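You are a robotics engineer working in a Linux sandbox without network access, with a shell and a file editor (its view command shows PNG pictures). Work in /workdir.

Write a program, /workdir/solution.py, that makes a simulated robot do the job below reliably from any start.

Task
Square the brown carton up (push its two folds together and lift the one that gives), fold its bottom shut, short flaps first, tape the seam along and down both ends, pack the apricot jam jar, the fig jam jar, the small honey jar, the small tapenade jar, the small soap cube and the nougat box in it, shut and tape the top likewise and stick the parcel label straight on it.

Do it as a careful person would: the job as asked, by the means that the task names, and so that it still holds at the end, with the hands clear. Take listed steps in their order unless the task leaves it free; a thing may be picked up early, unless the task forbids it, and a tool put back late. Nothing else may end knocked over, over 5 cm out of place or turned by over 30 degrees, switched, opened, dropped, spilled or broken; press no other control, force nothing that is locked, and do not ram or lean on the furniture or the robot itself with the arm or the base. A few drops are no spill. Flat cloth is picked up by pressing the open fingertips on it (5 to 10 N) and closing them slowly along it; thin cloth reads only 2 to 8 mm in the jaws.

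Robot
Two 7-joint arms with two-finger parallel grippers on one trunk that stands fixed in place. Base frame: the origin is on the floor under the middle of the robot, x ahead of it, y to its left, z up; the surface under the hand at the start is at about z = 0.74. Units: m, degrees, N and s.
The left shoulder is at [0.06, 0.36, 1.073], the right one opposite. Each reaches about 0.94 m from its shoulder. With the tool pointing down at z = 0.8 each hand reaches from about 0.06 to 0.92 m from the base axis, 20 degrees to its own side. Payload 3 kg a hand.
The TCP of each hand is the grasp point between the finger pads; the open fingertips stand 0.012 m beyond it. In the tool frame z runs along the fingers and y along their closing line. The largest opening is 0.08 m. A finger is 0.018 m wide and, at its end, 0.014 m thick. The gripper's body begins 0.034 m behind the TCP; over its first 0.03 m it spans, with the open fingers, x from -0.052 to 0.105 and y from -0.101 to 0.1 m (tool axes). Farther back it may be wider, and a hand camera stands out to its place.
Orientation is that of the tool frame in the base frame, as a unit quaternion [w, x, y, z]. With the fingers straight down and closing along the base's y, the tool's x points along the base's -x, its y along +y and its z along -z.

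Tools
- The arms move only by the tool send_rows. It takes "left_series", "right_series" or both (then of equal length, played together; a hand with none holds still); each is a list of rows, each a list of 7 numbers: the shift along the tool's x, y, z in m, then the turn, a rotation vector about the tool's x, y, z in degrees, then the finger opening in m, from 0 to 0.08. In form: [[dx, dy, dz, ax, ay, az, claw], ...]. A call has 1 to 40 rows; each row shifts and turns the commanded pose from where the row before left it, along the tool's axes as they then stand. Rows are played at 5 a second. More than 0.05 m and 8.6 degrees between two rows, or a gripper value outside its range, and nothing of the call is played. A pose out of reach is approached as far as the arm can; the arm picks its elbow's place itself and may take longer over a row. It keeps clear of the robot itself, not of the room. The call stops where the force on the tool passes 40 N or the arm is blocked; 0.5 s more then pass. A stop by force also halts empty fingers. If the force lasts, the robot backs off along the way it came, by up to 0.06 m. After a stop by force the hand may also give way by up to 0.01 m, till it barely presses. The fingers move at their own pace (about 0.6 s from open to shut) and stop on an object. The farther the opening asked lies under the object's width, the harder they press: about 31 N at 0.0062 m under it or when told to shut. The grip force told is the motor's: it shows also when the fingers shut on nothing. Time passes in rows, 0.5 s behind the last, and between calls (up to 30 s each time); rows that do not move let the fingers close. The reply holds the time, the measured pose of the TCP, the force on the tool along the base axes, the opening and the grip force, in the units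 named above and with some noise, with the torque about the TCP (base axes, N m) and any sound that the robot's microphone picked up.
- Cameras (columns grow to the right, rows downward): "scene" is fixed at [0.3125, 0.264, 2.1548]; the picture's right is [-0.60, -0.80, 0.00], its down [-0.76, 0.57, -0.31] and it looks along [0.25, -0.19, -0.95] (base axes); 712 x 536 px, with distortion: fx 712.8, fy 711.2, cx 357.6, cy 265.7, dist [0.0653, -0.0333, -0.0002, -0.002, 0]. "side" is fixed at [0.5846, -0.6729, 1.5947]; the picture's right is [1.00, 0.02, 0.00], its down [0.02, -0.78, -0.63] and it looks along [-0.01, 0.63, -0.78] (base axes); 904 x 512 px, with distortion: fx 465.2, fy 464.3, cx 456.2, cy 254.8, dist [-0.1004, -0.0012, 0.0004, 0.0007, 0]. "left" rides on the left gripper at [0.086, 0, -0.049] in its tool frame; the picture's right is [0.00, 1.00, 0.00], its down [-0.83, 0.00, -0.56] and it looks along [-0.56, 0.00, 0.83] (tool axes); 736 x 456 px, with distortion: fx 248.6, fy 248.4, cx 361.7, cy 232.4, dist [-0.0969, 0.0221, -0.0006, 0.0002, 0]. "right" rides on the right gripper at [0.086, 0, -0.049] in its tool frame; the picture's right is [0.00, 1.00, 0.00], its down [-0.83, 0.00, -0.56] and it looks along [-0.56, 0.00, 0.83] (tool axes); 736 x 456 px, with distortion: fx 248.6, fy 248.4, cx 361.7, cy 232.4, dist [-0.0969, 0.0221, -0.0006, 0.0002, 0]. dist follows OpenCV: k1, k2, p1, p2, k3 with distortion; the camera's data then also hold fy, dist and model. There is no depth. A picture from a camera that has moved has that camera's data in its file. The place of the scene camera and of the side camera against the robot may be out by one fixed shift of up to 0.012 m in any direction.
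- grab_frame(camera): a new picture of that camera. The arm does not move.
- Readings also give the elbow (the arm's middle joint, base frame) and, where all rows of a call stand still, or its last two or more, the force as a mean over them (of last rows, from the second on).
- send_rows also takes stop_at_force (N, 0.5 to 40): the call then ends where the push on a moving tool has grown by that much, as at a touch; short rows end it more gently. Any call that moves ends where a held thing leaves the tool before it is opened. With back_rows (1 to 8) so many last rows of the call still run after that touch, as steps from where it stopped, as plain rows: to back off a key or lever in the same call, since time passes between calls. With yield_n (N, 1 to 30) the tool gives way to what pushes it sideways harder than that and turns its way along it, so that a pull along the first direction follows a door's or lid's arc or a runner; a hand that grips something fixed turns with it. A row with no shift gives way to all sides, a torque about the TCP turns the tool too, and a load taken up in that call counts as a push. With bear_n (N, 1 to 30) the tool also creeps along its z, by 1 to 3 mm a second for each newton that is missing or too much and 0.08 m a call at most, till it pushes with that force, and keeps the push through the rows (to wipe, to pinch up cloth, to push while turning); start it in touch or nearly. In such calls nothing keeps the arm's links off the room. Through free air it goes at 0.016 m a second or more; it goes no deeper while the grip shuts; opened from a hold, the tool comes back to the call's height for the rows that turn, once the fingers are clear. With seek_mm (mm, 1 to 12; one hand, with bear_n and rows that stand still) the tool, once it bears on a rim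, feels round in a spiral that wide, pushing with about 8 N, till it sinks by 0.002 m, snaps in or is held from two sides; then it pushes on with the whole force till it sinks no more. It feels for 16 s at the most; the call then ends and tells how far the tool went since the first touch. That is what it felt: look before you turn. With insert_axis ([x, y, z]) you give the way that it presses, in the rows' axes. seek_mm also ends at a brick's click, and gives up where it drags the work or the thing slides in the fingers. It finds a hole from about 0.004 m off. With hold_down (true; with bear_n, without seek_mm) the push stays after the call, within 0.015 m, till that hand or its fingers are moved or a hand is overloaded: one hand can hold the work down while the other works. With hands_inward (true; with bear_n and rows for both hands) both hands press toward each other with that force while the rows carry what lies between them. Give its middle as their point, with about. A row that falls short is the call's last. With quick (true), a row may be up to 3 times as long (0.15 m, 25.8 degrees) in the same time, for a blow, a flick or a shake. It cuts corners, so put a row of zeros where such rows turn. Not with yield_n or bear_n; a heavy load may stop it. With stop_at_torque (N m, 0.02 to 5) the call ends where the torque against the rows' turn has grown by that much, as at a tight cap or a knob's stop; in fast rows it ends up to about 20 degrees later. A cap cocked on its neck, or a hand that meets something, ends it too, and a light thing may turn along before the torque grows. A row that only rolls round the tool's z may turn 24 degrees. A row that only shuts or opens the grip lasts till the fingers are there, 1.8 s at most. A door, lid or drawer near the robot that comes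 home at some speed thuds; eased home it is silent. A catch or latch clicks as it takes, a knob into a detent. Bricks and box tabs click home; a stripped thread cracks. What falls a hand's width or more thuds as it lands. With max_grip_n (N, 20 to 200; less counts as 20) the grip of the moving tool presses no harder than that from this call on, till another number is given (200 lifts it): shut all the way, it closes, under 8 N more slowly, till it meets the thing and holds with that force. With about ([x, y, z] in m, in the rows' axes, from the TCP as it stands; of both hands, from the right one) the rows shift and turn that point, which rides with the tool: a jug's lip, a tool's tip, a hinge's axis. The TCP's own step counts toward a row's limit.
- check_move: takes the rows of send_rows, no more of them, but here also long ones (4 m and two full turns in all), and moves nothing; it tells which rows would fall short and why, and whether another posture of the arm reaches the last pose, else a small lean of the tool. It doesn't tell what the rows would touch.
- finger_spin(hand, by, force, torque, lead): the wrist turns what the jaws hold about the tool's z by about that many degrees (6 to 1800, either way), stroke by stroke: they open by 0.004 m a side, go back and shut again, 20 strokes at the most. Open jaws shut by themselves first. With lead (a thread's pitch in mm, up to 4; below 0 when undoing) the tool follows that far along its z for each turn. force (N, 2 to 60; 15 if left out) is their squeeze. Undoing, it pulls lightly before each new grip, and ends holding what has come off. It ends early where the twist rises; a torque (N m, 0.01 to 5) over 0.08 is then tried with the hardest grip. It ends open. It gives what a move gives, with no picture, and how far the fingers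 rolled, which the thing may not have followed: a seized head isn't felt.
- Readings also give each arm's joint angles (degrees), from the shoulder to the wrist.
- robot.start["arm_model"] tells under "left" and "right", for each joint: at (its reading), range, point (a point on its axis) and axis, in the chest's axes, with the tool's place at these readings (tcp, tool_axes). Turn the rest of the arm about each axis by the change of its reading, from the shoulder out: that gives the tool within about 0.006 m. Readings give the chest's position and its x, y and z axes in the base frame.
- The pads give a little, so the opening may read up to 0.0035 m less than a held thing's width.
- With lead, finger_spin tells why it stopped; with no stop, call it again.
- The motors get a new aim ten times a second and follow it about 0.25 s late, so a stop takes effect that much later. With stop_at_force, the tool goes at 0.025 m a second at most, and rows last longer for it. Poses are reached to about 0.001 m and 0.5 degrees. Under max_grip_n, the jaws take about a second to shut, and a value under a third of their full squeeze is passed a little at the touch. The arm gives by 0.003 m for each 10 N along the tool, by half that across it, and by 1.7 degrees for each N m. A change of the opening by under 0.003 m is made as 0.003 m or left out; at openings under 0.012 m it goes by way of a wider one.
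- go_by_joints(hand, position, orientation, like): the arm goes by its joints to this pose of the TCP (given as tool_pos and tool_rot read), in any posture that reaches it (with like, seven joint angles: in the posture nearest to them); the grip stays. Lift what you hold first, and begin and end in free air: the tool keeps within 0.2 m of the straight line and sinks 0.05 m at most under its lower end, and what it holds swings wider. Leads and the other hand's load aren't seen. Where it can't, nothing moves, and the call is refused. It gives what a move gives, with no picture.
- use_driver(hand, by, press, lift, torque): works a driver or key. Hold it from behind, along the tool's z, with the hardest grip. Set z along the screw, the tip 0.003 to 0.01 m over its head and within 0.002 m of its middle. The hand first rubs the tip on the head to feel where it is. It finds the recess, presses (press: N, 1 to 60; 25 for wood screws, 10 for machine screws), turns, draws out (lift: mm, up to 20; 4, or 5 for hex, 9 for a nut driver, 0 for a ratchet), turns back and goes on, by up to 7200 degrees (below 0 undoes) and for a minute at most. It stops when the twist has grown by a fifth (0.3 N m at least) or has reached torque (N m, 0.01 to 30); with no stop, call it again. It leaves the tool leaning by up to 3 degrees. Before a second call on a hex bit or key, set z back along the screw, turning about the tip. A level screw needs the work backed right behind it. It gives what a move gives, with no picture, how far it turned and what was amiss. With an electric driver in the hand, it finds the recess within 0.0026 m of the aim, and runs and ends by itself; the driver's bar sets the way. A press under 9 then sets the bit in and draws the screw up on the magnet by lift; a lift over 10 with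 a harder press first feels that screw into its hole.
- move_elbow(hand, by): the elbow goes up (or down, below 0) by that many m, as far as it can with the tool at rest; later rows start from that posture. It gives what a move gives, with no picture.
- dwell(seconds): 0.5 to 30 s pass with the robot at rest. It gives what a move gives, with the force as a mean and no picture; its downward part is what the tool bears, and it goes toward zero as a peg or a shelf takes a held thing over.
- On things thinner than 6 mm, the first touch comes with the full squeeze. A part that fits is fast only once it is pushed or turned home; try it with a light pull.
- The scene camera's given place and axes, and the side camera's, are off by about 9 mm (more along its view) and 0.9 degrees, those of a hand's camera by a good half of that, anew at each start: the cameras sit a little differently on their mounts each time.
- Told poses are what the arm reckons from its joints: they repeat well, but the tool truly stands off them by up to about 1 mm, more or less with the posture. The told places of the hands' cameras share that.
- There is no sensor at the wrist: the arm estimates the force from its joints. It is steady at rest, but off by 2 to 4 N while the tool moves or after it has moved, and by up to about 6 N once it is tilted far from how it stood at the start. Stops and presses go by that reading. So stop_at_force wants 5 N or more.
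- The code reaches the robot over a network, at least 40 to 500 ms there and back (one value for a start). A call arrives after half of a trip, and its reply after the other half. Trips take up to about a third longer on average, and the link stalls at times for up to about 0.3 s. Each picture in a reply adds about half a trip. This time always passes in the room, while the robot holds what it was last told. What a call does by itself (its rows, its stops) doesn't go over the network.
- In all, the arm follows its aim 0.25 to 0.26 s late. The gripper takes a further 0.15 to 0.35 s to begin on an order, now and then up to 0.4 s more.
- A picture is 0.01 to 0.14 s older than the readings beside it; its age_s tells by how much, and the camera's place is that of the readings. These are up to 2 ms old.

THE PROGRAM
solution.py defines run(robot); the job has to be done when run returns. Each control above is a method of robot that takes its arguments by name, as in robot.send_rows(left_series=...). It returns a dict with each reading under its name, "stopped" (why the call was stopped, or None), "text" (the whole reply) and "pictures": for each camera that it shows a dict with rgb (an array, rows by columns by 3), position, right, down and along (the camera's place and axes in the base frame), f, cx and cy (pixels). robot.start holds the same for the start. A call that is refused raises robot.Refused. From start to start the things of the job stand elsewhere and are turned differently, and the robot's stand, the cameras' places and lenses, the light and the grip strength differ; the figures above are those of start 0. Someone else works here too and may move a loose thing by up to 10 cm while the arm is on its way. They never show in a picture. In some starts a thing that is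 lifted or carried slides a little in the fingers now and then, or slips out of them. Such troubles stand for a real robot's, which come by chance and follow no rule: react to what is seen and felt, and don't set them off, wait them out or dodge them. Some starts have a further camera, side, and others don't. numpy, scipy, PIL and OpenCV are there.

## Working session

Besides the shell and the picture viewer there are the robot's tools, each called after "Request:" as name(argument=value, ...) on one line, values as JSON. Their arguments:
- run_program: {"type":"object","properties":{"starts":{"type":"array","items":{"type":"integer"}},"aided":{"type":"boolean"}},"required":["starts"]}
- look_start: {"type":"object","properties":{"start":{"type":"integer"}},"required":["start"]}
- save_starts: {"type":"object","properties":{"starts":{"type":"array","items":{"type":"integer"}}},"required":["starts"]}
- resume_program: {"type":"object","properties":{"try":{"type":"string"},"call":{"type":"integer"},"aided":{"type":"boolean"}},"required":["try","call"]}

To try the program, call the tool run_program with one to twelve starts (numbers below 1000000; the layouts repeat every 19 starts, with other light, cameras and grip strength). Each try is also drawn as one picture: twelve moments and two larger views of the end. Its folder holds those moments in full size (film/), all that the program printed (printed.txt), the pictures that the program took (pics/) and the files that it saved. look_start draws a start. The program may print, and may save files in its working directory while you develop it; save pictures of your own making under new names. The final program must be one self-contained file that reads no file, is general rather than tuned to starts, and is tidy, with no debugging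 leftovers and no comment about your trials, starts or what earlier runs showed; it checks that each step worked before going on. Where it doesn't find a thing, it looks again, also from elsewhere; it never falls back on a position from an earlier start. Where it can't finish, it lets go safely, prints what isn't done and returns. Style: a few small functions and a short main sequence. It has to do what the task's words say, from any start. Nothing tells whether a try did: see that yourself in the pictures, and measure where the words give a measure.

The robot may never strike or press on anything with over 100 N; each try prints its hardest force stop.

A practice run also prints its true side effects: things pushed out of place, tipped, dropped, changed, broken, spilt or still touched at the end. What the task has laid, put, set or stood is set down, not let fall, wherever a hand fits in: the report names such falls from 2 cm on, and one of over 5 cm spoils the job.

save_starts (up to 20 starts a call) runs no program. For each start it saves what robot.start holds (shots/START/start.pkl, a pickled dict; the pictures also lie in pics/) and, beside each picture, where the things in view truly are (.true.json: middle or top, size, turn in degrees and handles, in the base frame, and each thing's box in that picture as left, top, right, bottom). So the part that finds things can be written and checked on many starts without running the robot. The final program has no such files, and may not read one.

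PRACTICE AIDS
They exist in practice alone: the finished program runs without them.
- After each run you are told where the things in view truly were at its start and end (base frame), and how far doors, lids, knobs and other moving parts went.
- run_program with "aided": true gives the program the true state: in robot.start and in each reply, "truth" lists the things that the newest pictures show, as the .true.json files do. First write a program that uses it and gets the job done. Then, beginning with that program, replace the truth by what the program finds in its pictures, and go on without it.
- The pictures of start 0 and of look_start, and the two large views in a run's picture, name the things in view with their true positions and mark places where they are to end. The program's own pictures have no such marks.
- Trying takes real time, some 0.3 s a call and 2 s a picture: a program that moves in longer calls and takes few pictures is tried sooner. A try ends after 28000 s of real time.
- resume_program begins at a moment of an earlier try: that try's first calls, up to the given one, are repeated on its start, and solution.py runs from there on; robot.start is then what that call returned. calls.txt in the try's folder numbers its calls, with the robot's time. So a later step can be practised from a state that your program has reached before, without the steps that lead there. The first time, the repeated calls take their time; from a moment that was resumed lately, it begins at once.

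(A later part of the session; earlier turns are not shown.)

```bash
cd /workdir && cat src/c_box.py
```

```text
# ---------------------------------------------------------------- squaring and turning the carton

FLAT = {'flat': 2, 'gaping': 14}        # how far the flat carton is open: at first, and where it has sprung back
LYING = {'tube': lying_shape(0.1025, 0.0725, (-1, 1)), 'on end': lying_shape(0.0725, 0.1025, (-1,)),
         **{form: flat_shape(angle) for form, angle in FLAT.items()}}
UPRIGHT, AJAR, SHUT = (0, 0, 0, 0), (90, 90, 52, 52), (90, 90, 90, 90)


class Box(namedtuple('Box', 'x y yaw form height', defaults=(0.0,))):
    """The carton: its form is a way of lying or, where it stands, the angles of its flaps. The seam runs `along`."""

    @property
    def shape(self):
        return LYING.get(self.form) or box_shape(self.height, self.form)

    @property
    def along(self):
        return turn(Z, self.yaw) @ X

    @property
    def across(self):
        return turn(Z, self.yaw) @ Y

    def at(self, along=0.0, across=0.0, up=0.0):
        return vec(self.x, self.y, TABLE + self.height + up) + along * self.along + across * self.across

    def hinge(self, side):
        if abs(side @ self.along) > 0.5:
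            return self.at(up=-0.0045) + HALF_LONG * side
        return self.at(up=-0.0015) + HALF_WIDE * side


def raised(poses, by):
    return {h: (p[0] + by * Z, *p[1:]) for h, p in poses.items()}


def free_place(wanted, half, yaw, things, xs):
    """The place near `wanted`, at one of the xs, where an oblong keeps clear of the things (x, y, radius)."""
    def merit(place):
        beyond = np.abs((things[:, :2] - place) @ turn(Z, yaw)[:2, :2]) - half
        room = np.linalg.norm(np.maximum(beyond, 0), axis=1) + np.minimum(beyond.max(1), 0) - things[:, 2]
        return min(room.min(), 0.02) - 0.05 * np.linalg.norm(place - wanted)
    return max((vec(x, y) for x in xs for y in wanted[1] + np.arange(-0.12, 0.121, 0.005)), key=merit)


def drag_flat(arms, flat, goal):
    """Presses on the middle of the flat carton and draws it over the table."""
    hand, middle, end = 'left' if flat.y > 0 else 'right', flat.at(up=0.0155), goal.at(up=0.0155)
    arms.home()
    arms.move({hand: [(middle + 0.1 * Z,), (middle + 0.013 * Z,)]})
    arms.move({hand: [(middle,), (end + 0.005 * unit(end - middle),)]}, 0.01)
    arms.shift(hand, 0.1 * Z)


def at_folds(x, y, yaw, squeeze, angle=2, leans=(12, 12), press=0.0):
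    """Both hands at the folds of the carton, which lies flat around (x, y) and is opened by `angle`."""
    u = turn(Z, yaw) @ X
    fixed = vec(x, y, TABLE + 0.006) - (0.17 - squeeze) * u
    gives = (vec(x, y, TABLE + 0.0078 + 0.14 * sin(angle) - press)
             + (0.03 + 0.14 * cos(angle) + 0.003 * sin(angle) - squeeze) * u)
    left, right = lean(-u, -leans[0], -1), lean(u, -leans[1], -1)
    return {'left': (fixed + left @ vec(0.009, 0, -0.0075), left, 0.05),
            'right': (gives + right @ vec(0.009, 0, -0.001), right, 0.05)}


def slide_flat(arms, flat, place):
    """Takes the flat carton by its folds and slides it to `place`, its folds left and right."""
    def poses(squeeze, up=0.0, pose=flat[:3]):
        return raised(at_folds(*pose, squeeze, FLAT[flat.form]), up)

    arms.follow([poses(0.025, 0.1), poses(0.025, 0.022)], 0.03)
    arms.follow([poses(-0.012, 0.018), poses(-0.012, 0.001), poses(0.002)], 0.005)
    arms.follow([poses(0.002, 0, pose) for pose in np.linspace(flat[:3], (*place, -90), 7)], 0.015, 4)


def part_layers(arms, x, y):
    """Pushes the folds together and lifts them a little, so that the lower layer sags away."""
    arms.follow([at_folds(x, y, -90, 0.003), raised(at_folds(x, y, -90, 0.003), 0.02)]
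                + [raised(at_folds(x, y, -90, s, leans=(-2, -2)), 0.02) for s in (0.003, 0.009)], 0.003, 4)


def open_tube(arms, x, y):
    """Goes on pushing, lifts the fold that gives and bends the tube past square."""
    def opened(angle, shift=0.105, squeeze=0.003, left=-15):
        back = max(0.0, 0.0273 - 0.0655 / np.tan(np.radians(angle)))       # the wall meets the left hand's body
        press = np.interp(angle, (50, 85, 100, 150), (0, 0.008, 0.008, 0.003))
        leans = left, np.interp(angle, (30, 45, 85), (12, 25, 40))
        poses = at_folds(x, y - shift, -90, squeeze, angle, leans, press)
        poses['left'] = (poses['left'][0] + vec(0, back, 0.0055 if left < 0 else 0.001), *poses['left'][1:])
        return poses

    arms.follow([opened(20, 0, 0.006, 10), opened(30, 0, 0.004, 10), opened(38, 0, 0.004, 10)], 0.007)
    arms.follow([opened(38, 0.05, 0.004, 8), opened(45, 0.105, 0.004, 0)], 0.012)
    arms.follow([opened(55, squeeze=0.004)], 0.004)
    arms.follow([opened(a) for a in (65, 75, 85, 93, 100)], 0.008)
    arms.move({'left': [(arms.aim['left'][0] + by,) for by in (vec(0, 0.01, 0.03), vec(0, 0.14, 0.2))]})
    arms.move({'right': [opened(a, squeeze=0.002)['right'] for a in arc(107, 137, 6)]}, 0.012)
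    arms.call('dwell', seconds=8)                   # the creases take a while to set
    arms.move({'right': [opened(a, squeeze=0)['right'] for a in arc(130, 80, 10)]}, 0.012)
    arms.shift('right', vec(0, -0.02, 0.08), step=0.02)


def square_up(arms, flat, tube):
    slide_flat(arms, flat, (tube.x, tube.y + 0.02))
    if flat.form == 'flat':
        part_layers(arms, tube.x, tube.y + 0.02)
    open_tube(arms, tube.x, tube.y + 0.02)


def pinch_card(arms):
    if not 0.0005 < arms.grip('right', 0.0) < 0.008:
        raise Failed('the fingers did not find the flap')


def stand_up(arms, lying, end):
    """Pinches the upper flap of the lying carton and stands it as `end`, with that flap on top."""
    reach = HALF_WIDE if end.yaw else HALF_LONG
    grasp, target = lying.at(-0.092, 0, 2 * reach + 0.002), end.at(up=0.0435) + reach * X
    level, halfway, upright = (turn(Y, a) @ frame(X, -Y) for a in (0, 45, 90))
    arms.home('left')
    arms.move({'right': [(grasp - 0.03 * X + 0.12 * Z, upright, 0.05), (grasp - 0.06 * X + 0.08 * Z, halfway),
                         (grasp - 0.05 * lying.along, turn(Z, lying.yaw) @ level)]})
    arms.go('right', grasp, step=0.015)
    pinch_card(arms)
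    arms.move({'right': [(vec(*grasp[:2], 1.0),), (vec(*(grasp + target)[:2] / 2, 1.03), halfway),
                         (vec(*target[:2], 1.0), upright), (target + 0.02 * Z,)]}, 0.025, 6)
    arms.go('right', target, step=0.006)
    arms.grip('right', 0.03)
    arms.shift('right', 0.08 * Z)


def swing_round(arms, box, end):
    """Pinches the far long flap and turns the standing carton till it stands as `end`."""
    grasp, target = (b.hinge(-b.across) + (FLAP - 0.025) * Z for b in (box, end))
    arms.home('left')
    arms.move({'right': [(grasp + 0.08 * Z, down(box.yaw), 0.04), (grasp,)]}, 0.03)
    pinch_card(arms)
    arms.move({'right': [(grasp + 0.01 * Z,), (target + 0.01 * Z, down(end.yaw)), (target,)]}, 0.01, 6)
    arms.grip('right', 0.03)
    arms.shift('right', 0.08 * Z)


def tip_over(arms, box, goal):
    """Takes the carton between both hands and stands it on an end, open toward the robot."""
    def poses(corner, roll, gap, yaw=0.0):
        rot = turn(Z, yaw) @ turn(Y, roll - 50)
        return {h: (corner + rot @ (s * (0.0835 + gap) - 0.024 * Z), rot @ lean(s, 8, -1), 0.024)
                for h, s in SIDES.items()}

    start, end = box.at(-0.103), goal.at(0.05, 0, 0.206)
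    arms.follow([poses(start + 0.12 * Z, 50, 0.08, box.yaw), poses(start + 0.06 * Z, 0, 0.06, box.yaw)])
    for hand in HANDS:
        arms.posture(hand, (7, 16, 36, 137, -107, 41, 46))
    arms.follow([poses(start + 0.02 * Z, 0, 0.02, box.yaw), poses(start, 0, 0.012, box.yaw)])
    arms.follow([poses(start, 0, -0.004, box.yaw)], 0.004)
    arms.follow([poses(start + (end - start) * r / 90 * (X + Y) + (0.206 * sin(r) + ON_FLAPS * (cos(r) - 1) + 0.02) * Z,
                       r, -0.004, box.yaw * (1 - r / 90)) for r in arc(0, 90)], 0.02, 5)
    arms.follow([poses(end, 90, -0.004), poses(end, 90, 0.015)], 0.005)
    arms.follow([poses(end + 0.1 * Z - 0.04 * X, 50, 0.06)])


# ---------------------------------------------------------------- flaps

def on_flap(box, side, angle, rot, claw, face=1, gap=0.0, lever=0.054):
    """Pose that touches a flap's outer (1) or inner (-1) face. Angle 0 is upright, 90 shut."""
    radius = np.interp(angle, (30, 70), (lever, 0.04))
    tilt = np.degrees(np.arctan2(rot[:, 2] @ side, -rot[2, 2]))
    edge = box.hinge(side) + FLAP * (Z * cos(angle) - side * sin(angle))
    angle = max(angle, tilt) if face > 0 else min(angle, tilt)      # else its edge meets the finger's side
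    outward, normal = Z * cos(angle) - side * sin(angle), face * (side * cos(angle) + Z * sin(angle))
    return touch(edge - (FLAP - radius) * outward, normal, rot, claw, gap + 0.0015)


def bend_pair(arms, box, left, first, last, leans, camera=-1):
    """Bends two opposite flaps, the left hand's toward `left`, to an angle and eases them back to rest.

    `leans` holds how far each hand leans outward at a flap that is spread and at one that is upright.
    """
    first, last = vec(*first), np.broadcast_to(last, 2)
    face, ways = np.sign(last[0] - first[0]), np.abs(last - first)
    rest = last - face * np.minimum(ways, 60)

    def poses(angles, gap=0.0):
        return {h: on_flap(box, s, a, lean(s, np.interp(a, (-50, 0), tilts), camera), 0.06, face, gap)
                for h, s, a, tilts in zip(HANDS, (left, -left), angles, leans)}
    arms.follow([raised(poses(first, 0.018), 0.07), poses(first, 0.018)])
    arms.follow([poses(first + face * np.minimum(a, ways)) for a in arc(0, ways.max())], 0.01)
    arms.follow([poses(a) for a in arc(last, rest)] + [raised(poses(rest, 0.01), 0.08)], 0.02)


def bend_long(arms, box, last, leans):
    bend_pair(arms, box, box.across, box.form[2:], last, [leans] * 2)


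def bend_short(arms, box, last):
    """Bends the short flaps from the sides or, where the seam points ahead, from the near and the far end."""
    if box.yaw > 45:
        bend_pair(arms, box, box.along, box.form[1::-1], last, [(75, 75)] * 2, 1)
    else:
        arms.move({'left': (box.at(-0.15, 0.15, 0.17), down(0)), 'right': (box.at(0.1, -0.15, 0.17), down(90))})
        bend_pair(arms, box, -box.along, box.form[:2], last, [(10, 28), (0, 14)])


def on_seam(box, up, swing=45, lift=0):
    """Left hand with one finger on the left flap; swung round that finger, the other one comes onto the right flap."""
    side, fingers = turn(Z, swing) @ box.across, turn(Z, swing) @ box.along
    return touch(box.at(-0.008, 0.029, up) - 0.037 * fingers, Z, turn(side, lift) @ lean(side, 30, -1), 0.06)


def on_flank(box, up):
    """Left hand with both fingers on the left flap, out of the gun's way."""
    return touch(box.at(-0.02, 0.05, up), Z, lean(box.across, 45, -1), 0.08)


def fold_long_flaps(arms, box):
    """Holds the short flaps down and folds the long ones over them; the left hand keeps them shut."""
    holder = lean(box.across, 20)

    def hold(up):
        return touch(box.at(across=0.0085, up=up), Z, holder, 0.08)

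    def right(angle, gap=0.0):
        pos, rot, claw = on_flap(box, -box.across, angle, lean(-box.across, 70), 0.02, gap=gap, lever=0.066)
        return pos + 0.03 * box.along, rot, claw

    def left(angle, gap=0.0):
        pos, rot, claw = on_flap(box, box.across, angle, lean(box.across, 30, -1), 0.06, gap=gap)
        return pos - 0.045 * box.along, rot, claw

    arms.move({'left': [(box.at(0, 0.1, 0.17), down(), 0.08), hold(0.1)],
               'right': [(box.at(0.03, -0.17, 0.12), down()), right(-30, 0.015)]})
    if box.form not in (AJAR, SHUT):
        arms.move({'left': [hold(0.05), hold(-0.008)]}, 0.008)
    arms.move({'right': [right(a) for a in arc(-30, 60)]}, 0.008)
    arms.shift('left', -0.11 * holder[:, 2], step=0.02)
    arms.move({'left': [(box.at(-0.04, 0.16, 0.15), down()), (box.at(-0.04, 0.16, 0.13), left(0)[1]), left(-30, 0.025)]})
    arms.move({'left': [left(a) for a in arc(-30, 60)]}, 0.008)
    arms.follow([{'left': left(a), 'right': right(a)} for a in (75, 90)], 0.006)
    arms.move({'left': [on_seam(box, -0.001, swing, 5) for swing in arc(0, 45)] + [on_seam(box, -0.0045)]}, 0.008, 6)
    arms.move({'right': [right(80), (box.at(0.03, -0.15, 0.12),)]}, 0.025)


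# ---------------------------------------------------------------- tape

ROLLER = vec(-0.188, -0.034, 0.0)       # the gun's roller, seen from the hand that holds it
TAB = 0.052                             # how far the roller runs down the end walls
RISING = ((0, 20, 40, 55, 68, 82, 100), (0, 0, 10, 30, 55, 80, 90),     # the gun's pitch and swing, the roller's height
          (0.029, 0.0285, 0.0265, 0.0235, 0.04, 0.06, 0.07))


def on_handle(gun):
    return placed((-0.046, -0.016, TABLE + 0.029), gun)[0, 0], down(gun[2])


def grip_gun(arms, grasp, rot, force=200):
    """Takes the handle as deep as the hand gets down; returns by how much that falls short."""
    arms.go('right', grasp + 0.2 * Z, rot, 0.055)
    arms.go('right', grasp, step=0.005, stop_at_force=10)
    short = arms.aim['right'][0][2] - grasp[2]
    if short > 0.001:
        arms.shift('right', 0.003 * Z)
    if short > 0.016 or abs(arms.grip('right', 0.0, max_grip_n=force) - 0.022) > 0.003:
        raise Failed('the fingers did not find the handle of the tape gun')
    return short


def lay_gun(arms, gun, height):
    """Carries the held gun at this height over the table to the pose `gun` and lays it down."""
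    grasp, rot = on_handle(gun)
    over = grasp + height * Z
    arms.move({'right': [(vec(*arms.aim['right'][0][:2], over[2]),), (over, rot), (grasp + 0.025 * Z,)]}, 0.015, 5)
    arms.go('right', grasp, step=0.0025, stop_at_force=8)
    arms.grip('right', 0.05)
    arms.shift('right', 0.15 * Z)


def topple_gun(arms, gun):
    """Eases the gun, which stands on an edge, over onto its plate."""
    fits = {side: fit([arms.view('right')], standing_gun_shape(side), gun, (0.04, 0.04, 10)) for side in (1, -1)}
    side = max(fits, key=lambda side: fits[side][1])
    gun = fits[side][0]
    note('topple', fits)  #D
    over_roll = placed((0.012, 0, TABLE + 0.097), gun)[0, 0]
    arms.move({'right': [(over_roll + 0.14 * Z, down((gun[2] + 90) % 180 - 90), 0.08), (over_roll + 0.1 * Z,)]})
    arms.go('right', over_roll, step=0.005, stop_at_force=8)
    arms.shift('right', 0.075 * side * turn(Z, gun[2]) @ Y, step=0.005, stop_at_force=10)
    arms.shift('right', 0.14 * Z)


def flip_gun(arms, gun, goal):
    """Lifts the upturned gun by the end of its handle, so that it swings down in a light grip, and lays it over at `goal`."""
    def swung(pose, side, angle, height=0.285):
        point = placed((0.145 - 0.285 * cos(angle), 0.016 * side, TABLE + 0.029 + height * sin(angle)), pose)[0, 0]
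        away = (point - RIGHT_SHOULDER) * (X + Y)
        return point - unit(away) * max(0.0, np.linalg.norm(away) - 0.775) * sin(angle)      # stays within reach

    grip_gun(arms, swung(gun, 1, 0), down((gun[2] + 90) % 180 - 90), force=20)
    half_turn = 180 * (abs(gun[2]) < 90) + goal[2]
    arms.move({'right': [(swung(gun, 1, a),) for a in arc(0, 60)] + [(swung(gun, 1, 90, 0.3),)]}, 0.015)
    arms.move({'right': [(swung(goal, -1, 90, 0.3), down(half_turn / 2)),
                         (None, turn(turn(Z, goal[2]) @ Y, -20) @ down(half_turn))]}, 0.02, 6)
    arms.go('right', swung(goal, -1, 90, 0.24), step=0.003, stop_at_force=6)
    height = arms.aim['right'][0][2] - TABLE - 0.029
    arms.move({'right': [(swung(goal, -1, a, height),) for a in arc(90, 0)]}, 0.012)
    arms.grip('right', 0.05, max_grip_n=200)
    arms.move({'right': [(swung(goal, -1, 0) + 0.2 * Z, down(half_turn)), (None, down(half_turn / 2)), (None, down())]})


class Taping:
    """One run of the held gun, whose roller is led through points (along, up, tilt, across) around the carton."""

    END, PRISED = HALF_LONG + 0.0015, 0.0004

    def __init__(self, arms, box):
        self.arms, self.box, self.slip, self.heard = arms, box, np.zeros(3), ''

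    def hand(self, roller, rot):
        """Hand pose that puts the roller's axle there, however the gun has slipped."""
        held = rot @ turn(Y, self.slip[2])
        return roller - rot @ ROLLER - held @ vec(self.slip[0], 0, self.slip[1]), held

    def pose(self, along, up, tilt, across=0.0):
        return self.hand(self.box.at(along, across, up), turn(self.box.across, -tilt) @ frame(self.box.across, Z))

    def rising(self, gun):
        """Hand poses that bring the gun upright. The table bears its nose till it hangs steeply, as it may pivot in the grip."""
        grasp, rot = on_handle(gun)
        first, last = (grasp + rot @ ROLLER)[:2], vec(0.68, min(gun[1], self.box.y - 0.19))
        poses = []
        for part in np.linspace(0, 1, 13):
            pitch, swing, up = (np.interp(part, np.linspace(0, 1, 7), values) for values in RISING)
            rot = turn(Z, gun[2] + part * (self.box.yaw - gun[2])) @ turn(Y, pitch) @ turn(X, swing) @ down()
            poses.append(self.hand(vec(*first + part * (last - first), TABLE + up), rot))
        return poses

    def see_slip(self):
        """Sees how far the gun has slid along the hand's x and z, and how far it has turned between the fingers."""
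        view, (pos, rot) = copy(self.arms.view('right')), self.arms.pose('right')
        axes = rot @ frame(-Y, X)
        view.place, view.axes = ZOOM * (view.place - pos) @ axes, axes.T @ view.axes
        slip, merit = fit([view], held_gun_shape(), np.zeros(3), (0.022 * ZOOM, 0.015 * ZOOM, 15))
        x, z, angle = slip / (ZOOM, ZOOM, 1)
        note('slip', f0((x, z, angle), K3), merit)  #D
        if merit > FAIR and max(abs(x), abs(z + ROLLER[0] * sin(angle))) > 0.005:
            self.slip = vec(x, z, angle)

    def roll(self, points, step=0.008, twist=4.0):
        """Returns how far the roller is held back (along, up) at the last point, some 0.45 mm a newton."""
        self.arms.move({'right': [self.pose(*p) for p in points]}, step, twist)
        self.heard += self.arms.reading['text'].partition('heard')[2]
        if self.arms.width('right') > 0.027:
            raise Failed('the tape gun is caught')
        (pos, rot), (aim, aim_rot) = self.arms.pose('right'), self.arms.aim['right']
        lag = pos - aim + (rot - aim_rot) @ ROLLER
        return vec(lag @ self.box.along, lag[2], 0)

    def press(self, point, way, give, free):
        """Moves the roller from `point` along `way`, and no farther, till the card holds it back by `give`."""
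        width, gone, length = self.arms.width('right'), 0.0, np.linalg.norm(way)
        while True:
            held = (self.roll([point + gone * unit(way)], 0.004) - free) @ unit(give)
            miss, prised = np.linalg.norm(give) - held, self.arms.width('right') > width + self.PRISED
            if miss < 0.0004 or prised or gone >= length:
                note('press', f0((gone, held), 1e4), prised)  #D
                return point + gone * unit(way)
            gone = min(length, gone + max(0.8 * miss, 0.001))

    def up_far_wall(self):
        self.roll([(self.END + 0.03, -TAB, -10, -0.125), (self.END + 0.028, -TAB, -10)], 0.02)
        self.see_slip()
        inhand('up')  #D
        free = self.roll([(self.END + 0.022, -TAB, -10)])
        far = self.press(vec(self.END + 0.012, -TAB, -10), -0.013 * X, vec(0.0062, 0, 0), free)[0] - 0.001
        self.roll([(far, -0.002, -10)])
        self.roll([(far - 0.004 + 0.012 * cos(a), 0.014 * sin(a), -10) for a in (30, 60, 90)], 0.004)
        return self.press(vec(far - 0.014, 0.011, -10), -0.01 * Y, vec(0, 0.0028, 0), free)[1]

    def along_seam(self, up):
        """The left hand holds the seam shut till the tape does, and then steps aside."""
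        self.roll([(self.END - 0.04, up, -5), (0.036, up, -5)])
        if ' rip' not in self.heard:
            raise Failed('no tape is heard coming off the roll')
        self.arms.move({'left': [on_seam(self.box, 0.004), on_flank(self.box, 0.004), on_flank(self.box, -0.004)]}, 0.01, 6)
        self.roll([(-0.017, up, 0), (-0.047, up, 20), (-0.072, up - 0.001, 40), (0.008 - self.END, up - 0.001, 55)])
        self.roll([(-self.END - 0.004, up + 0.003, 62), (-self.END - 0.017, 0.012, 70), (-self.END - 0.026, -0.006, 78)], 0.004)

    def down_near_wall(self):
        """The left hand backs the carton from behind; tilting the gun at the end brings its blade onto the tape."""
        def behind(gap, up):
            return touch(box.at(self.END, 0.005, up), box.along, lean(box.across, 15, -1), 0.0, gap)

        arms, box = self.arms, self.box
        free = self.roll([(-self.END - 0.021, -0.006, 78)], 0.004)
        arms.move({'left': [on_flank(box, 0.03), behind(0.014, 0.03), behind(0.008, -0.018)]}, 0.02)
        arms.move({'left': behind(-0.001, -0.018)}, 0.004)
        near = self.press(vec(-self.END - 0.014, -0.006, 78), 0.012 * X, vec(-0.0028, -0.0022, 0), free)[0] + 0.001
        self.roll([(near, -TAB, 78)], 0.005)
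        self.roll([(near, -TAB, 55), (near - 0.001, -TAB, 46), (near - 0.001, -TAB, 36)], twist=3)
        self.roll([(near - 0.035, -TAB, 36), (near - 0.035, -TAB + 0.01, 30, -0.13)], 0.02)
        arms.move({'left': [behind(0.01, -0.018), behind(0.01, 0.06), (box.at(-0.05, 0.22, 0.2), lean(Y, 0, -1), 0.08)]})

    def run(self, gun):
        """Tapes the carton and lays the gun back in its place, also where the run has to be broken off."""
        try:
            self.arms.move({'right': self.rising(gun)}, 0.02, 5)
            self.along_seam(self.up_far_wall())
            self.down_near_wall()
        except Failed as trouble:
            if self.arms.width('right') < 0.015:
                raise
            print('Trouble:', trouble)
            self.arms.shift('right', max(0.0, self.pose(0, 0.04, 0)[0][2] - self.arms.aim['right'][0][2]) * Z, step=0.02)
            self.arms.move({'right': self.pose(0.05, 0.04, 0, -0.18)}, 0.02, 5)
        self.arms.move({'right': self.rising(gun)[:0:-1]}, 0.02, 5)
        self.arms.move({'right': self.rising(gun)[0]}, 0.004, stop_at_force=10)
        self.arms.grip('right', 0.05)
        self.arms.shift('right', 0.15 * Z)


# ---------------------------------------------------------------- packing

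def over_good(good, at, up=0.0):
    end, row = good.slot
    yaw = 0 if end else (at[2] + 135) % 90 - 45
    rot = turn(Z, yaw) @ lean(Y, -10 if row > 0 else 0, -1)     # leaning lifts the camera clear of the left flap
    return vec(*at[:2], TRAY + good.height - good.grip + 0.012 + up), rot, 0.066


def take_good(arms, good, at):
    """Looks at the thing once more from just above it, and takes it."""
    arms.move({'left': [over_good(good, at, 0.13), over_good(good, at, 0.07)]})
    at, merit = fit([arms.view('left')], good_shape(good, TRAY), at, (0.015, 0.015, 0 if good.slot[0] else 10))
    if merit < CLEAR:
        raise Failed(f'the {good.name} is no longer there')
    arms.move({'left': over_good(good, at, 0.03)})
    blocked = arms.move({'left': over_good(good, at)}, 0.005, stop_at_force=10)
    if blocked or abs(arms.grip('left', 0.02) - good.width) > 0.008:
        raise Failed(f'the fingers did not find the {good.name}')


def put_good(arms, box, good):
    """Stands the held thing in its slot."""
    end, row = good.slot
    tilt = turn(Z, box.yaw) @ turn(Y, -15 * end)    # keeps the outer finger off the end wall
    base = box.at(0.066 * end, 0.003 + 0.033 * row, 0.008 + 0.007 * abs(end) - box.height)
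    held, rot, _ = over_good(good, (0, 0, 0))
    target = base + (held[2] - TRAY) * tilt[:, 2]
    if not end:                                     # the hand is as long as the carton and stays above it
        target[2] = box.at(up=-0.033 + 0.003 * (row > 0))[2]
    arms.move({'left': [(vec(*arms.aim['left'][0][:2], 0.94),), (vec(*target[:2], 0.94), tilt @ rot), (target + 0.04 * Z,)]}, 0.025)
    arms.go('left', target, step=0.008)
    arms.grip('left', arms.width('left') + 0.008)
    arms.move({'left': [(target + 0.02 * tilt[:, 2],), (vec(*target[:2], 0.93),)]}, 0.02)


# ---------------------------------------------------------------- label

Pinch = namedtuple('Pinch', 'roll skew at_feeder at_carton')     # how the hand holds the label; the arm's postures
PINCHES = (Pinch(1, 35, (10, 18, -5, 140, -110, 50, 45), (45, 27, 9, 120, -70, 68, 25)),
           Pinch(-1, 8, (-25, 16, 3, 138, 115, 38, -55), (20, 20, 18, 130, -120, 25, -125)))
LABEL_AT = (-0.008, 0.027)


def on_label(pinch, bend, ahead, pitch, claw=0.0):
    """Hand pose, one finger above the other, that holds the label's end just behind the point where it bends."""
    way = ahead * cos(pitch) - Z * sin(pitch)
    rot = frame(way, pinch.roll * np.cross(ahead, Z)) @ turn(Y, pinch.skew)
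    return bend - 0.022 * way - 0.012 * rot[:, 2], rot, claw


def take_label(arms, label):
    """Pinches the end that overhangs the feeder and peels the label off."""
    ahead = turn(Z, label[2]) @ X
    pinch = PINCHES[int(label[2] - np.degrees(np.arctan2(*(label - RIGHT_SHOULDER)[1::-1])) > 12)]
    bend = vec(*label[:2], FEEDER + 0.002) - 0.019 * ahead
    arms.move({'right': on_label(pinch, bend - 0.02 * ahead + 0.2 * Z, ahead, 90, 0.06)})
    arms.posture('right', pinch.at_feeder, *on_label(pinch, bend + 0.15 * Z, ahead, 35)[:2])
    arms.move({'right': on_label(pinch, bend - 0.04 * ahead + 0.028 * Z, ahead, 35, 0.06)})
    arms.move({'right': on_label(pinch, bend, ahead, 35, 0.06)}, 0.01)
    arms.grip('right', 0.0)
    grasp = arms.aim['right'][0]
    arms.move({'right': [(grasp + up * Z + on * ahead,) for up, on in ((0.05, 0.018), (0.13, 0.025), (0.2, 0))]}, 0.008)
    snap('label_held', 'right')  #D
    return pinch


def lay_label(arms, box, pinch):
    """Sets the free end down, holds it there with the left hand and draws the finger out from under the other end."""
    def hold(along, up, claw=0.0):
        return on_label(pinch, box.at(LABEL_AT[0] + along, LABEL_AT[1], up), box.along, 40, claw)

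    def press(along, up, tilt=0, aside=0.0):
        return touch(box.at(LABEL_AT[0] + along, LABEL_AT[1] + aside, up), Z, lean(box.along, tilt, -1), 0.03)

    midway = np.mean([pinch.at_feeder, pinch.at_carton], 0), *on_label(pinch, box.at(0, -0.2, 0.2), box.along, 80)[:2]
    arms.go('left', box.at(0.02, 0.38, 0.22), lean(Y, 0, -1), 0.03)
    arms.posture('right', *midway)
    arms.posture('right', pinch.at_carton, *hold(0, 0.18)[:2])
    arms.move({'right': hold(0, 0.09)}, 0.02)
    snap('label_over', 'right', 'left')  #D
    arms.move({'right': [hold(-0.001, 0.049), hold(-0.011, 0.035), hold(-0.016, 0.02), hold(-0.018, 0.008)]}, 0.005)
    snap('label_down', 'right', 'left')  #D
    arms.move({'left': [press(0.042, 0.12, 20, 0.18), press(0.042, 0.025, 32, 0.04), press(0.042, 0.012, 32)]})
    arms.move({'left': [press(0.042, -0.005, 32), ()]}, 0.005)
    snap('label_pressed', 'right', 'left')  #D
    arms.grip('right', 0.014)
    arms.move({'right': [hold(-0.045, 0.008, 0.014), hold(-0.07, 0.015, 0.014)]}, 0.005)
    snap('label_out', 'right', 'left')  #D
    arms.move({'right': [(box.at(-0.12, -0.1, 0.07),), (box.at(-0.08, -0.2, 0.2),)]})
    arms.posture('right', *midway)
    arms.posture('right', USUAL, box.at(-0.04, -0.28, 0.24), down())
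    dabs = [press(along, up) for along in (0.012, -0.012, -0.032, -0.046) for up in (0.012, -0.005, -0.005, 0.012)]
    arms.move({'left': [press(0.042, 0.015, 32), press(0.012, 0.02)] + dabs}, 0.007)
```

```bash
cd /workdir && cat src/d_job.py src/y_dev.py
```

```text
# ---------------------------------------------------------------- looking

TRIES = 3
SURVEY = ((0.45, 0.28, 1.08, 0, 0), (0.58, 0.36, 1.0, 60, 0), (0.6, 0.42, 0.98, 60, 34),     # x, y, z, yaw, tilt
          (0.66, 0.3, 0.98, 0, 34), (0.58, 0.24, 1.0, -60, 0), (0.52, 0.36, 0.98, 0, 0), (0.58, 0.16, 1.04, 0, 0))
VIEWPOINTS = ((0.65, 0.28), (0.65, 0.5), (0.8, 0.35), (0.52, 0.35), (0.65, 0.1))


def calibrate(arms):
    """Looks over the table from several poses to learn how the cameras sit on the hands."""
    pictures = {h: [] for h in HANDS}
    arms.home()
    for x, y, z, yaw, tilt in SURVEY:
        arms.move({h: (vec(x, 0, z) + y * s, turn(Z, yaw * s[1]) @ lean(-X, -tilt, -1)) for h, s in SIDES.items()})
        for hand in HANDS:
            pictures[hand].append(arms.view(hand).picture)
    arms.errors, arms.views = {h: mount_error(pictures[h]) for h in HANDS}, {}


def first_match(view, shapes, guess, spans):
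    """Merit, number and pose of the first of the shapes that matches clearly, else of the best one."""
    found = []
    for number, shape in enumerate(shapes):
        pose, merit = fit([view], shape, guess, spans)
        found.append((merit, number, pose))
        if merit > CLEAR:
            break
    return max(found)


def find(arms, hand, name, shapes, spin, last=None):
    """Looks for a thing from above where it last was, else from elsewhere; returns its pose and its shape's number."""
    spots = [vec(x, y * SIDES[hand][1], 0) for x, y in VIEWPOINTS]
    for spot in spots if last is None else [last, *spots]:
        enough = CLEAR
        for _ in range(2):
            over = vec(min(spot[0] - 0.03, 0.74), spot[1], 0.98)
            if np.linalg.norm(arms.aim[hand][0] - over) > 0.001:
                with suppress(Failed):
                    arms.go(hand, over, down(), 0.08)
            merit, number, pose = first_match(arms.view(hand), shapes, spot, (0.2, 0.2, spin))
            if merit > enough and (last is None or np.linalg.norm((pose - spot)[:2]) < 0.05):
                return vec(*pose[:2], (pose[2] + 180) % 360 - 180), number
            if merit < FAIR:
                break
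            spot, enough = pose, FAIR if merit > CLEAR else CLEAR
    raise Failed(f'the {name} is nowhere to be seen')


def find_good(arms, good, last=None):
    return find(arms, 'left', good.name, [good_shape(good, TRAY)], 0 if good.slot[0] else 45, last)[0]


def find_gun(arms, last=None):
    """The gun's pose, and how it rests."""
    shapes = [gun_shape(1), gun_shape(-1), standing_gun_shape(1), standing_gun_shape(-1)]
    pose, number = find(arms, 'right', 'tape gun', shapes, 180, last)
    return pose, ('roll up', 'plate up', 'on edge', 'on edge')[number]


def find_label(arms, last=None):
    return find(arms, 'right', 'label', [label_shape(FEEDER, 'slate')], 90, last)[0]


def see_carton(arms, *guesses, hands=HANDS):
    """Looks at the carton; returns the guess that fits best, moved to where the carton is."""
    top = max(guess.shape.lines[..., 2].max() for guess in guesses)
    for back, aside in ((0.04, 0.2), (0.1, 0.26), (-0.03, 0.17)):
        arms.park({h: vec(guesses[0].x - back, guesses[0].y, max(top + 0.17, 1.04)) + aside * SIDES[h] for h in hands})
        fits = [(*fit([arms.view(h) for h in hands], guess.shape, vec(*guess[:3]),
                      (0.14, 0.25, 180) if guess.form in FLAT else (0.11, 0.11, 40)), guess) for guess in guesses]
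        pose, merit, guess = max(fits, key=lambda found: found[1])
        if merit > FAIR:
            return Box(*pose, *guess[3:])
    raise Failed('the carton is not to be seen in the form that it should have')


def is_taped(arms, box):
    """Whether tape lies on both sides of the seam, all along it, and down both end walls."""
    def tape_at(hand, points):
        return arms.view(hand).read('orange', arms.view(hand).pixels(np.array([points]))) > 0.05

    seam = [box.at(along, across) for along in np.linspace(-0.09, 0.09, 7) for across in (-0.01, 0.01)]
    along_seam = np.mean(tape_at('left', seam) | tape_at('right', seam)) > 0.9
    arms.move({'left': (box.at(-0.18, 0.2, 0.16), down(-25)), 'right': (box.at(0.15, -0.17, 0.14), down(110))})
    down_ends = [tape_at(hand, [box.at(end, across, -depth) for across in (-0.01, 0, 0.01) for depth in (0.01, 0.02, 0.03)]).mean()
                 for hand, end in zip(HANDS, (-HALF_LONG, HALF_LONG))]
    note('tape', along_seam, down_ends)  #D
    return along_seam and min(down_ends) > 0.6


def is_packed(arms, box, good):
    arms.go('left', box.at(-0.01, 0, 0.16), down(), 0.08)
    slot = vec(*box.at(0.066 * good.slot[0], 0.033 * good.slot[1])[:2], box.yaw)
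    return fit([arms.view('left')], good_shape(good, TABLE + 0.006), slot, (0.02, 0.02, 0 if good.slot[0] else 25))[1] > FAIR


# ---------------------------------------------------------------- the job

class Job:
    """The steps of the job, each of which is checked and, if need be, done again."""

    def __init__(self, arms):
        self.arms, self.box, self.goods, self.gun, self.label, self.line = arms, None, {}, None, None, 0.0

    def advance(self, goal, act, *details, halfway=()):
        """Acts on the carton till it is seen to be like `goal`; a miss may leave it in one of the forms `halfway`."""
        for _ in range(TRIES):
            box = self.box
            with self.arms.trying():
                act(self.arms, box, *details or [goal])
            self.box = see_carton(self.arms, *dict.fromkeys([goal, box, *(box._replace(form=form) for form in halfway)]))
            if self.box[3:] == goal[3:] and abs(self.box.yaw - goal.yaw) < 30:
                return
        raise Failed('the carton does not take the form that it should')

    def bend(self, form, act, *details):
        self.advance(self.box._replace(form=form), act, *details, halfway=set(product(*zip(self.box.form, form))))

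    def look_round(self):
        calibrate(self.arms)
        self.goods = {good: find_good(self.arms, good) for good in GOODS}
        self.gun, self.label = find_gun(self.arms)[0], find_label(self.arms)
        self.box = see_carton(self.arms, Box(0.62, 0, -90, 'flat'))

    def square_up(self):
        gun = placed([(0.035, 0.0075, 0.048), (-0.06, -0.017, 0.02), (-0.12, -0.017, 0.02)], self.gun)[0]
        things, flat = np.vstack([gun, *((x, y, 0.06) for x, y, _ in self.goods.values())]), self.box
        self.line = np.clip(free_place(vec(0.585, -0.02), (0.115, 0.14), 0, things, [0.585])[1], -0.08, 0.045)
        room = free_place(vec(*flat[:2]), (0.205, 0.118), flat.yaw, things, np.linspace(0.56, 0.73 - 0.17 * abs(cos(flat.yaw)), 8))
        if np.linalg.norm(room - flat[:2]) > 0.012:         # the hands need room at its folds
            self.advance(Box(*room, *flat[2:]), drag_flat)
        x, y = free_place(vec(0.57, (self.box.y - 0.01) / 2), (0.205, 0.118), -90, things, [0.57])
        self.advance(Box(x, y - 0.02, 0, 'tube'), square_up, halfway=FLAT)

    def fold_bottom(self):
        self.advance(Box(0.6, self.line, 90, UPRIGHT, ON_FLAPS), stand_up)
        self.bend((53, 53, 0, 0), bend_short, 112)
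        self.advance(self.box._replace(x=0.6, y=self.line, yaw=0), swing_round)
        self.bend((53, 53, -27, -27), bend_long, -58, (5, 5))

    def turn_over(self):
        self.advance(Box(0.57, self.line, 0, 'on end'), tip_over)
        self.advance(Box(0.57, self.line, 0, UPRIGHT, ON_BOTTOM), stand_up)
        self.bend((0, 0, -76, -65), bend_long, (-148, -125), (0, 5))
        self.bend((-50, -50, -76, -65), bend_short, -100)

    def pack(self, good):
        self.arms.home('right')
        for _ in range(TRIES):
            at = self.goods[good] = find_good(self.arms, good, self.goods[good])
            with self.arms.trying('left'):
                take_good(self.arms, good, at)
                put_good(self.arms, self.box, good)
            if is_packed(self.arms, self.box, good):
                return
            self.box = see_carton(self.arms, self.box, hands=['left'])
        raise Failed(f'the {good.name} does not get into the carton')

    def fold_top(self):
        self.box = see_carton(self.arms, self.box)
        self.bend((57, 57, -76, -65), bend_short, 116)
        self.bend((57, 57, -27, -27), bend_long, 0, (35, 35))

    def take_gun(self):
        """Takes the gun by its handle; where the hand finds no room to get down, it first moves the gun a little."""
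        for _ in range(TRIES + 1):
            self.gun = find_gun(self.arms, self.gun)[0]
            with self.arms.trying('right'):
                if grip_gun(self.arms, *on_handle(self.gun)) < 0.004:
                    return
                lay_gun(self.arms, self.gun + 0.015 * Y, 0.025)
        raise Failed('the hand does not get hold of the tape gun')

    def restore_gun(self):
        """Sees that the gun lies in its place with its roll up, however it came down."""
        gun = self.gun
        for _ in range(3 * TRIES):
            gun, rest = find_gun(self.arms, gun)
            if rest == 'roll up' and is_near(gun, self.gun, 0.012, 8):
                return
            with self.arms.trying('right'):
                if rest == 'on edge':
                    topple_gun(self.arms, gun)
                elif rest == 'plate up':
                    flip_gun(self.arms, gun, self.gun)
                else:
                    grip_gun(self.arms, *on_handle(gun))
                    lay_gun(self.arms, self.gun, 0.09)
        raise Failed('the tape gun does not get back to its place')

    def shut(self):
        """Folds the long flaps over the short ones, where the left hand keeps them."""
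        for _ in range(TRIES):
            with self.arms.trying():
                fold_long_flaps(self.arms, self.box)
                self.box = see_carton(self.arms, self.box._replace(form=SHUT), hands=['right'])
                return
            self.box = see_carton(self.arms, self.box, self.box._replace(form=AJAR))
        raise Failed('the long flaps do not get shut')

    def seal(self):
        for _ in range(2 * TRIES):
            self.shut()
            self.take_gun()
            with self.arms.trying():
                Taping(self.arms, self.box).run(self.gun)
            self.arms.home('left')
            self.restore_gun()
            self.box = see_carton(self.arms, self.box, self.box._replace(form=AJAR))
            if is_taped(self.arms, self.box):
                self.box = see_carton(self.arms, self.box._replace(form=SHUT))
                return self.arms.home()
        raise Failed('the tape does not lie as it should')

    def stick_label(self):
        for _ in range(TRIES):
            self.label = find_label(self.arms, self.label)
            with self.arms.trying():
                lay_label(self.arms, self.box, take_label(self.arms, self.label))
            self.box = box = see_carton(self.arms, self.box)
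            pose, merit = fit([self.arms.view(h) for h in HANDS], label_shape(box.at()[2]), vec(*box[:3]), (0.05, 0.05, 30))
            note('label off', turn(Z, -box.yaw)[:2, :2] @ (pose - box[:3])[:2], pose[2] - box.yaw, merit)  #D
            if merit > CLEAR and abs(pose[2] - box.yaw) < 8:
                return
        raise Failed('the label does not lie straight on the carton')


def is_near(pose, other, distance, degrees):
    return np.linalg.norm((pose - other)[:2]) < distance and abs(pose[2] - other[2]) < degrees


def run(robot):
    job = Job(Arms(robot))
    steps = [('find the things', job.look_round), ('square the carton up', job.square_up),
             ('fold the bottom', job.fold_bottom), ('shut and tape the bottom', job.seal), ('turn the carton over', job.turn_over),
             *((f'pack the {good.name}', partial(job.pack, good)) for good in GOODS),
             ('fold the top', job.fold_top), ('shut and tape the top', job.seal), ('stick the label on', job.stick_label),
             ('take the hands clear', job.arms.home)]
    steps = prepare(job, steps)  #D
    for done, (_, step) in enumerate(steps):
        try:
            step()
        except Failed as trouble:
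            abort(trouble)  #D
            job.arms.let_go()
            print(f'Stopped, as {trouble}. Not done:', '; '.join(text for text, _ in steps[done:]))
            return


# ================= development harness
import builtins, json, sys, time
def print(*a, **k):
    with open('log.txt', 'a') as f: builtins.print(*a, file=f)
np.set_printoptions(precision=4, suppress=True, linewidth=200)
def f0(v, k=1): return ','.join('%.0f' % x for x in np.asarray(v)*k)
K3 = vec(1e3, 1e3, 1)
SKIP = ('call', 'move', 'go', 'shift', 'grip', 'follow', 'view', 'posture', 'home', 'fit', 'tape_at', 'snap', 'note', 'who', 'first_match', 'inhand')
def who():
    f = sys._getframe(2)
    while f.f_code.co_name in SKIP or f.f_code.co_name[0] == '<': f = f.f_back
    return f.f_code.co_name
class Spy:
    def __init__(s, robot): s.r = robot; s.n = CALL0; s.start = robot.start; s.Refused = robot.Refused; s.truth = {}; s.all = {}; s.take(robot.start); s.tag = None
    def take(s, rep):
        if rep.get('truth'): s.truth = {t['name']: t for t in rep['truth']}; s.all.update(s.truth)
    def __getattr__(s, k):
        def call(**kw):
            s.n += 1; w = who(); rep = getattr(s.r, k)(**kw); s.take(rep)
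            if k == 'grab_frame':
                p = rep['pictures'][kw['camera']]
                with open('looks.jsonl', 'a') as f:
                    f.write(json.dumps(dict(tag=s.tag or w, cam=kw['camera'], call=s.n, position=list(map(float, p['position'])), truth=s.truth, err=list(A.errors.get(kw['camera'], [])),
                        pose=[A.pose(h)[0].tolist()+A.pose(h)[1].ravel().tolist()+[A.width(h)] for h in HANDS]))+'\n')
                return rep
            notes = [l.replace('heard: ', '') for l in rep.get('text', '').split('\n') if ': [' not in l and '_width' not in l and '_grasp' not in l and not l.startswith(('clock', 'stop'))]
            hs = [h for h in HANDS if h+'_series' in kw or kw.get('hand') == h]
            print(f'#{s.n} {w}', *[f"|{h[0]} {f0(rep[h+'_tool_pos'],1e3)} e {f0(vec(*rep[h+'_tool_pos'])-A.aim[h][0],1e3)} F {f0(rep[h+'_force'])}" + (f" w {1e3*rep[h+'_width']:.1f}" if rep[h+'_grasp_force'] > 3 else '') for h in hs],
                  '|', state(), *(['NOTE', notes] if notes else []), *(['STOP', rep['stopped'][:90]] if rep.get('stopped') else []))
            return rep
        return call
def state():
    T = A.robot.truth; c = T.get('brown carton', {}); i = T.get('brown carton inside', {}); g = T.get('green tape gun')
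    a = {''.join(w[0] for w in k.split()[2:4]).upper(): t['now'] for k, t in T.items() if 'now' in t and 'carton' in k}
    w = [180-v if k == 'BW' else v for k, v in a.items() if k[1] == 'W']
    return ('th %.0f ' % w[0] if w else '') + ' '.join('%s:%.0f' % kv for kv in sorted(a.items()) if kv[0][1] != 'W' and abs(kv[1]) > 1.5) + (f" in {f0(i['top'],1000)} y{i['yaw']:.0f}" if i else '')
def note(*a): print('   >', *a)
def snap(tag, *cams):
    A.robot.tag = tag
    for c in cams: A.robot.grab_frame(camera=c)
    A.robot.tag = None
def inhand(tag):
    t=A.robot.truth.get('green tape gun'); p,R=A.pose('right')
    if not t: return note(tag,'no truth')
    c,h=(vec(*t['centre'])-p)@R,(vec(*t['handles'][0])-p)@R; a=np.degrees(np.arctan2(c[2]-h[2],h[0]-c[0]))
    note(tag,'true slip',f0((h[0]-0.044*cos(a),h[2]+0.044*sin(a),-a),K3),'grip',A.reading['right_grasp_force'])
def truly(name):
    t = A.robot.truth.get(name) or A.robot.all.get(name)
    return t and f"true {f0(t['centre'],1e3)} y{t['yaw']:.0f} t{t['tilt']:.0f}"
def logged(fn, show):
    def wrapper(*a, **k):
        MERITS.clear(); t = time.process_time()
        try: r = fn(*a, **k)
        except Failed: print('   >', fn.__name__, 'FAILED', MERITS); raise
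        print(f'   > {A.robot.n}', fn.__name__, show(r, *a), MERITS[-8:], '%.0fs' % (time.process_time()-t)); return r
    return wrapper
MERITS = []; _fit = fit
def fit(*a):
    r = _fit(*a); MERITS.append(round(float(r[1]), 2)); return r
FULL = {'tape gun': 'green tape gun', 'label': 'parcel label'}
find = logged(find, lambda r, a, h, name, *_: f'{name} {f0(r[0],K3)} n{r[1]} {truly(FULL.get(name, name))}')
see_carton = logged(see_carton, lambda r, *_: f'{f0(r[:3],K3)} {r.form} | {state()}')
is_packed = logged(is_packed, lambda r, a, b, g: f'{r} {g.name} box {f0(b[:3],K3)} {truly(g.name)}')
def abort(trouble):
    print('FAILED', trouble); snap('abort', 'scene', 'left', 'right')
def lit(v): return np.round(np.asarray(v, float), 5).tolist()
def prepare(job, steps):
    def wrap(i, text, step):
        def go():
            b = job.box
            print(f'== {i} {text} t={A.reading.get("clock")} STATE', dict(step=i, call=A.robot.n, errors={h: lit(e) for h, e in A.errors.items()}, box=b and (*lit(b[:3]), *b[3:]), goods=[lit(p) for p in job.goods.values()],
                  gun=None if job.gun is None else lit(job.gun), label=None if job.label is None else lit(job.label), line=float(job.line)))
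            step()
        return text, go
    steps = [wrap(i, *s) for i, s in enumerate(steps)]
    if STATE:
        A.errors = {h: vec(*e) for h, e in STATE['errors'].items()}; job.box = Box(*STATE['box']); job.goods = dict(zip(GOODS, np.array(STATE['goods'])))
        job.gun, job.label, job.line = vec(*STATE['gun']), vec(*STATE['label']), STATE['line']; steps = steps[STATE['step']:]
    return experiment(job, steps)
_run, _Arms = run, Arms
def Arms(robot):
    global A
    A = _Arms(robot); return A
def run(robot): _run(Spy(robot))
```

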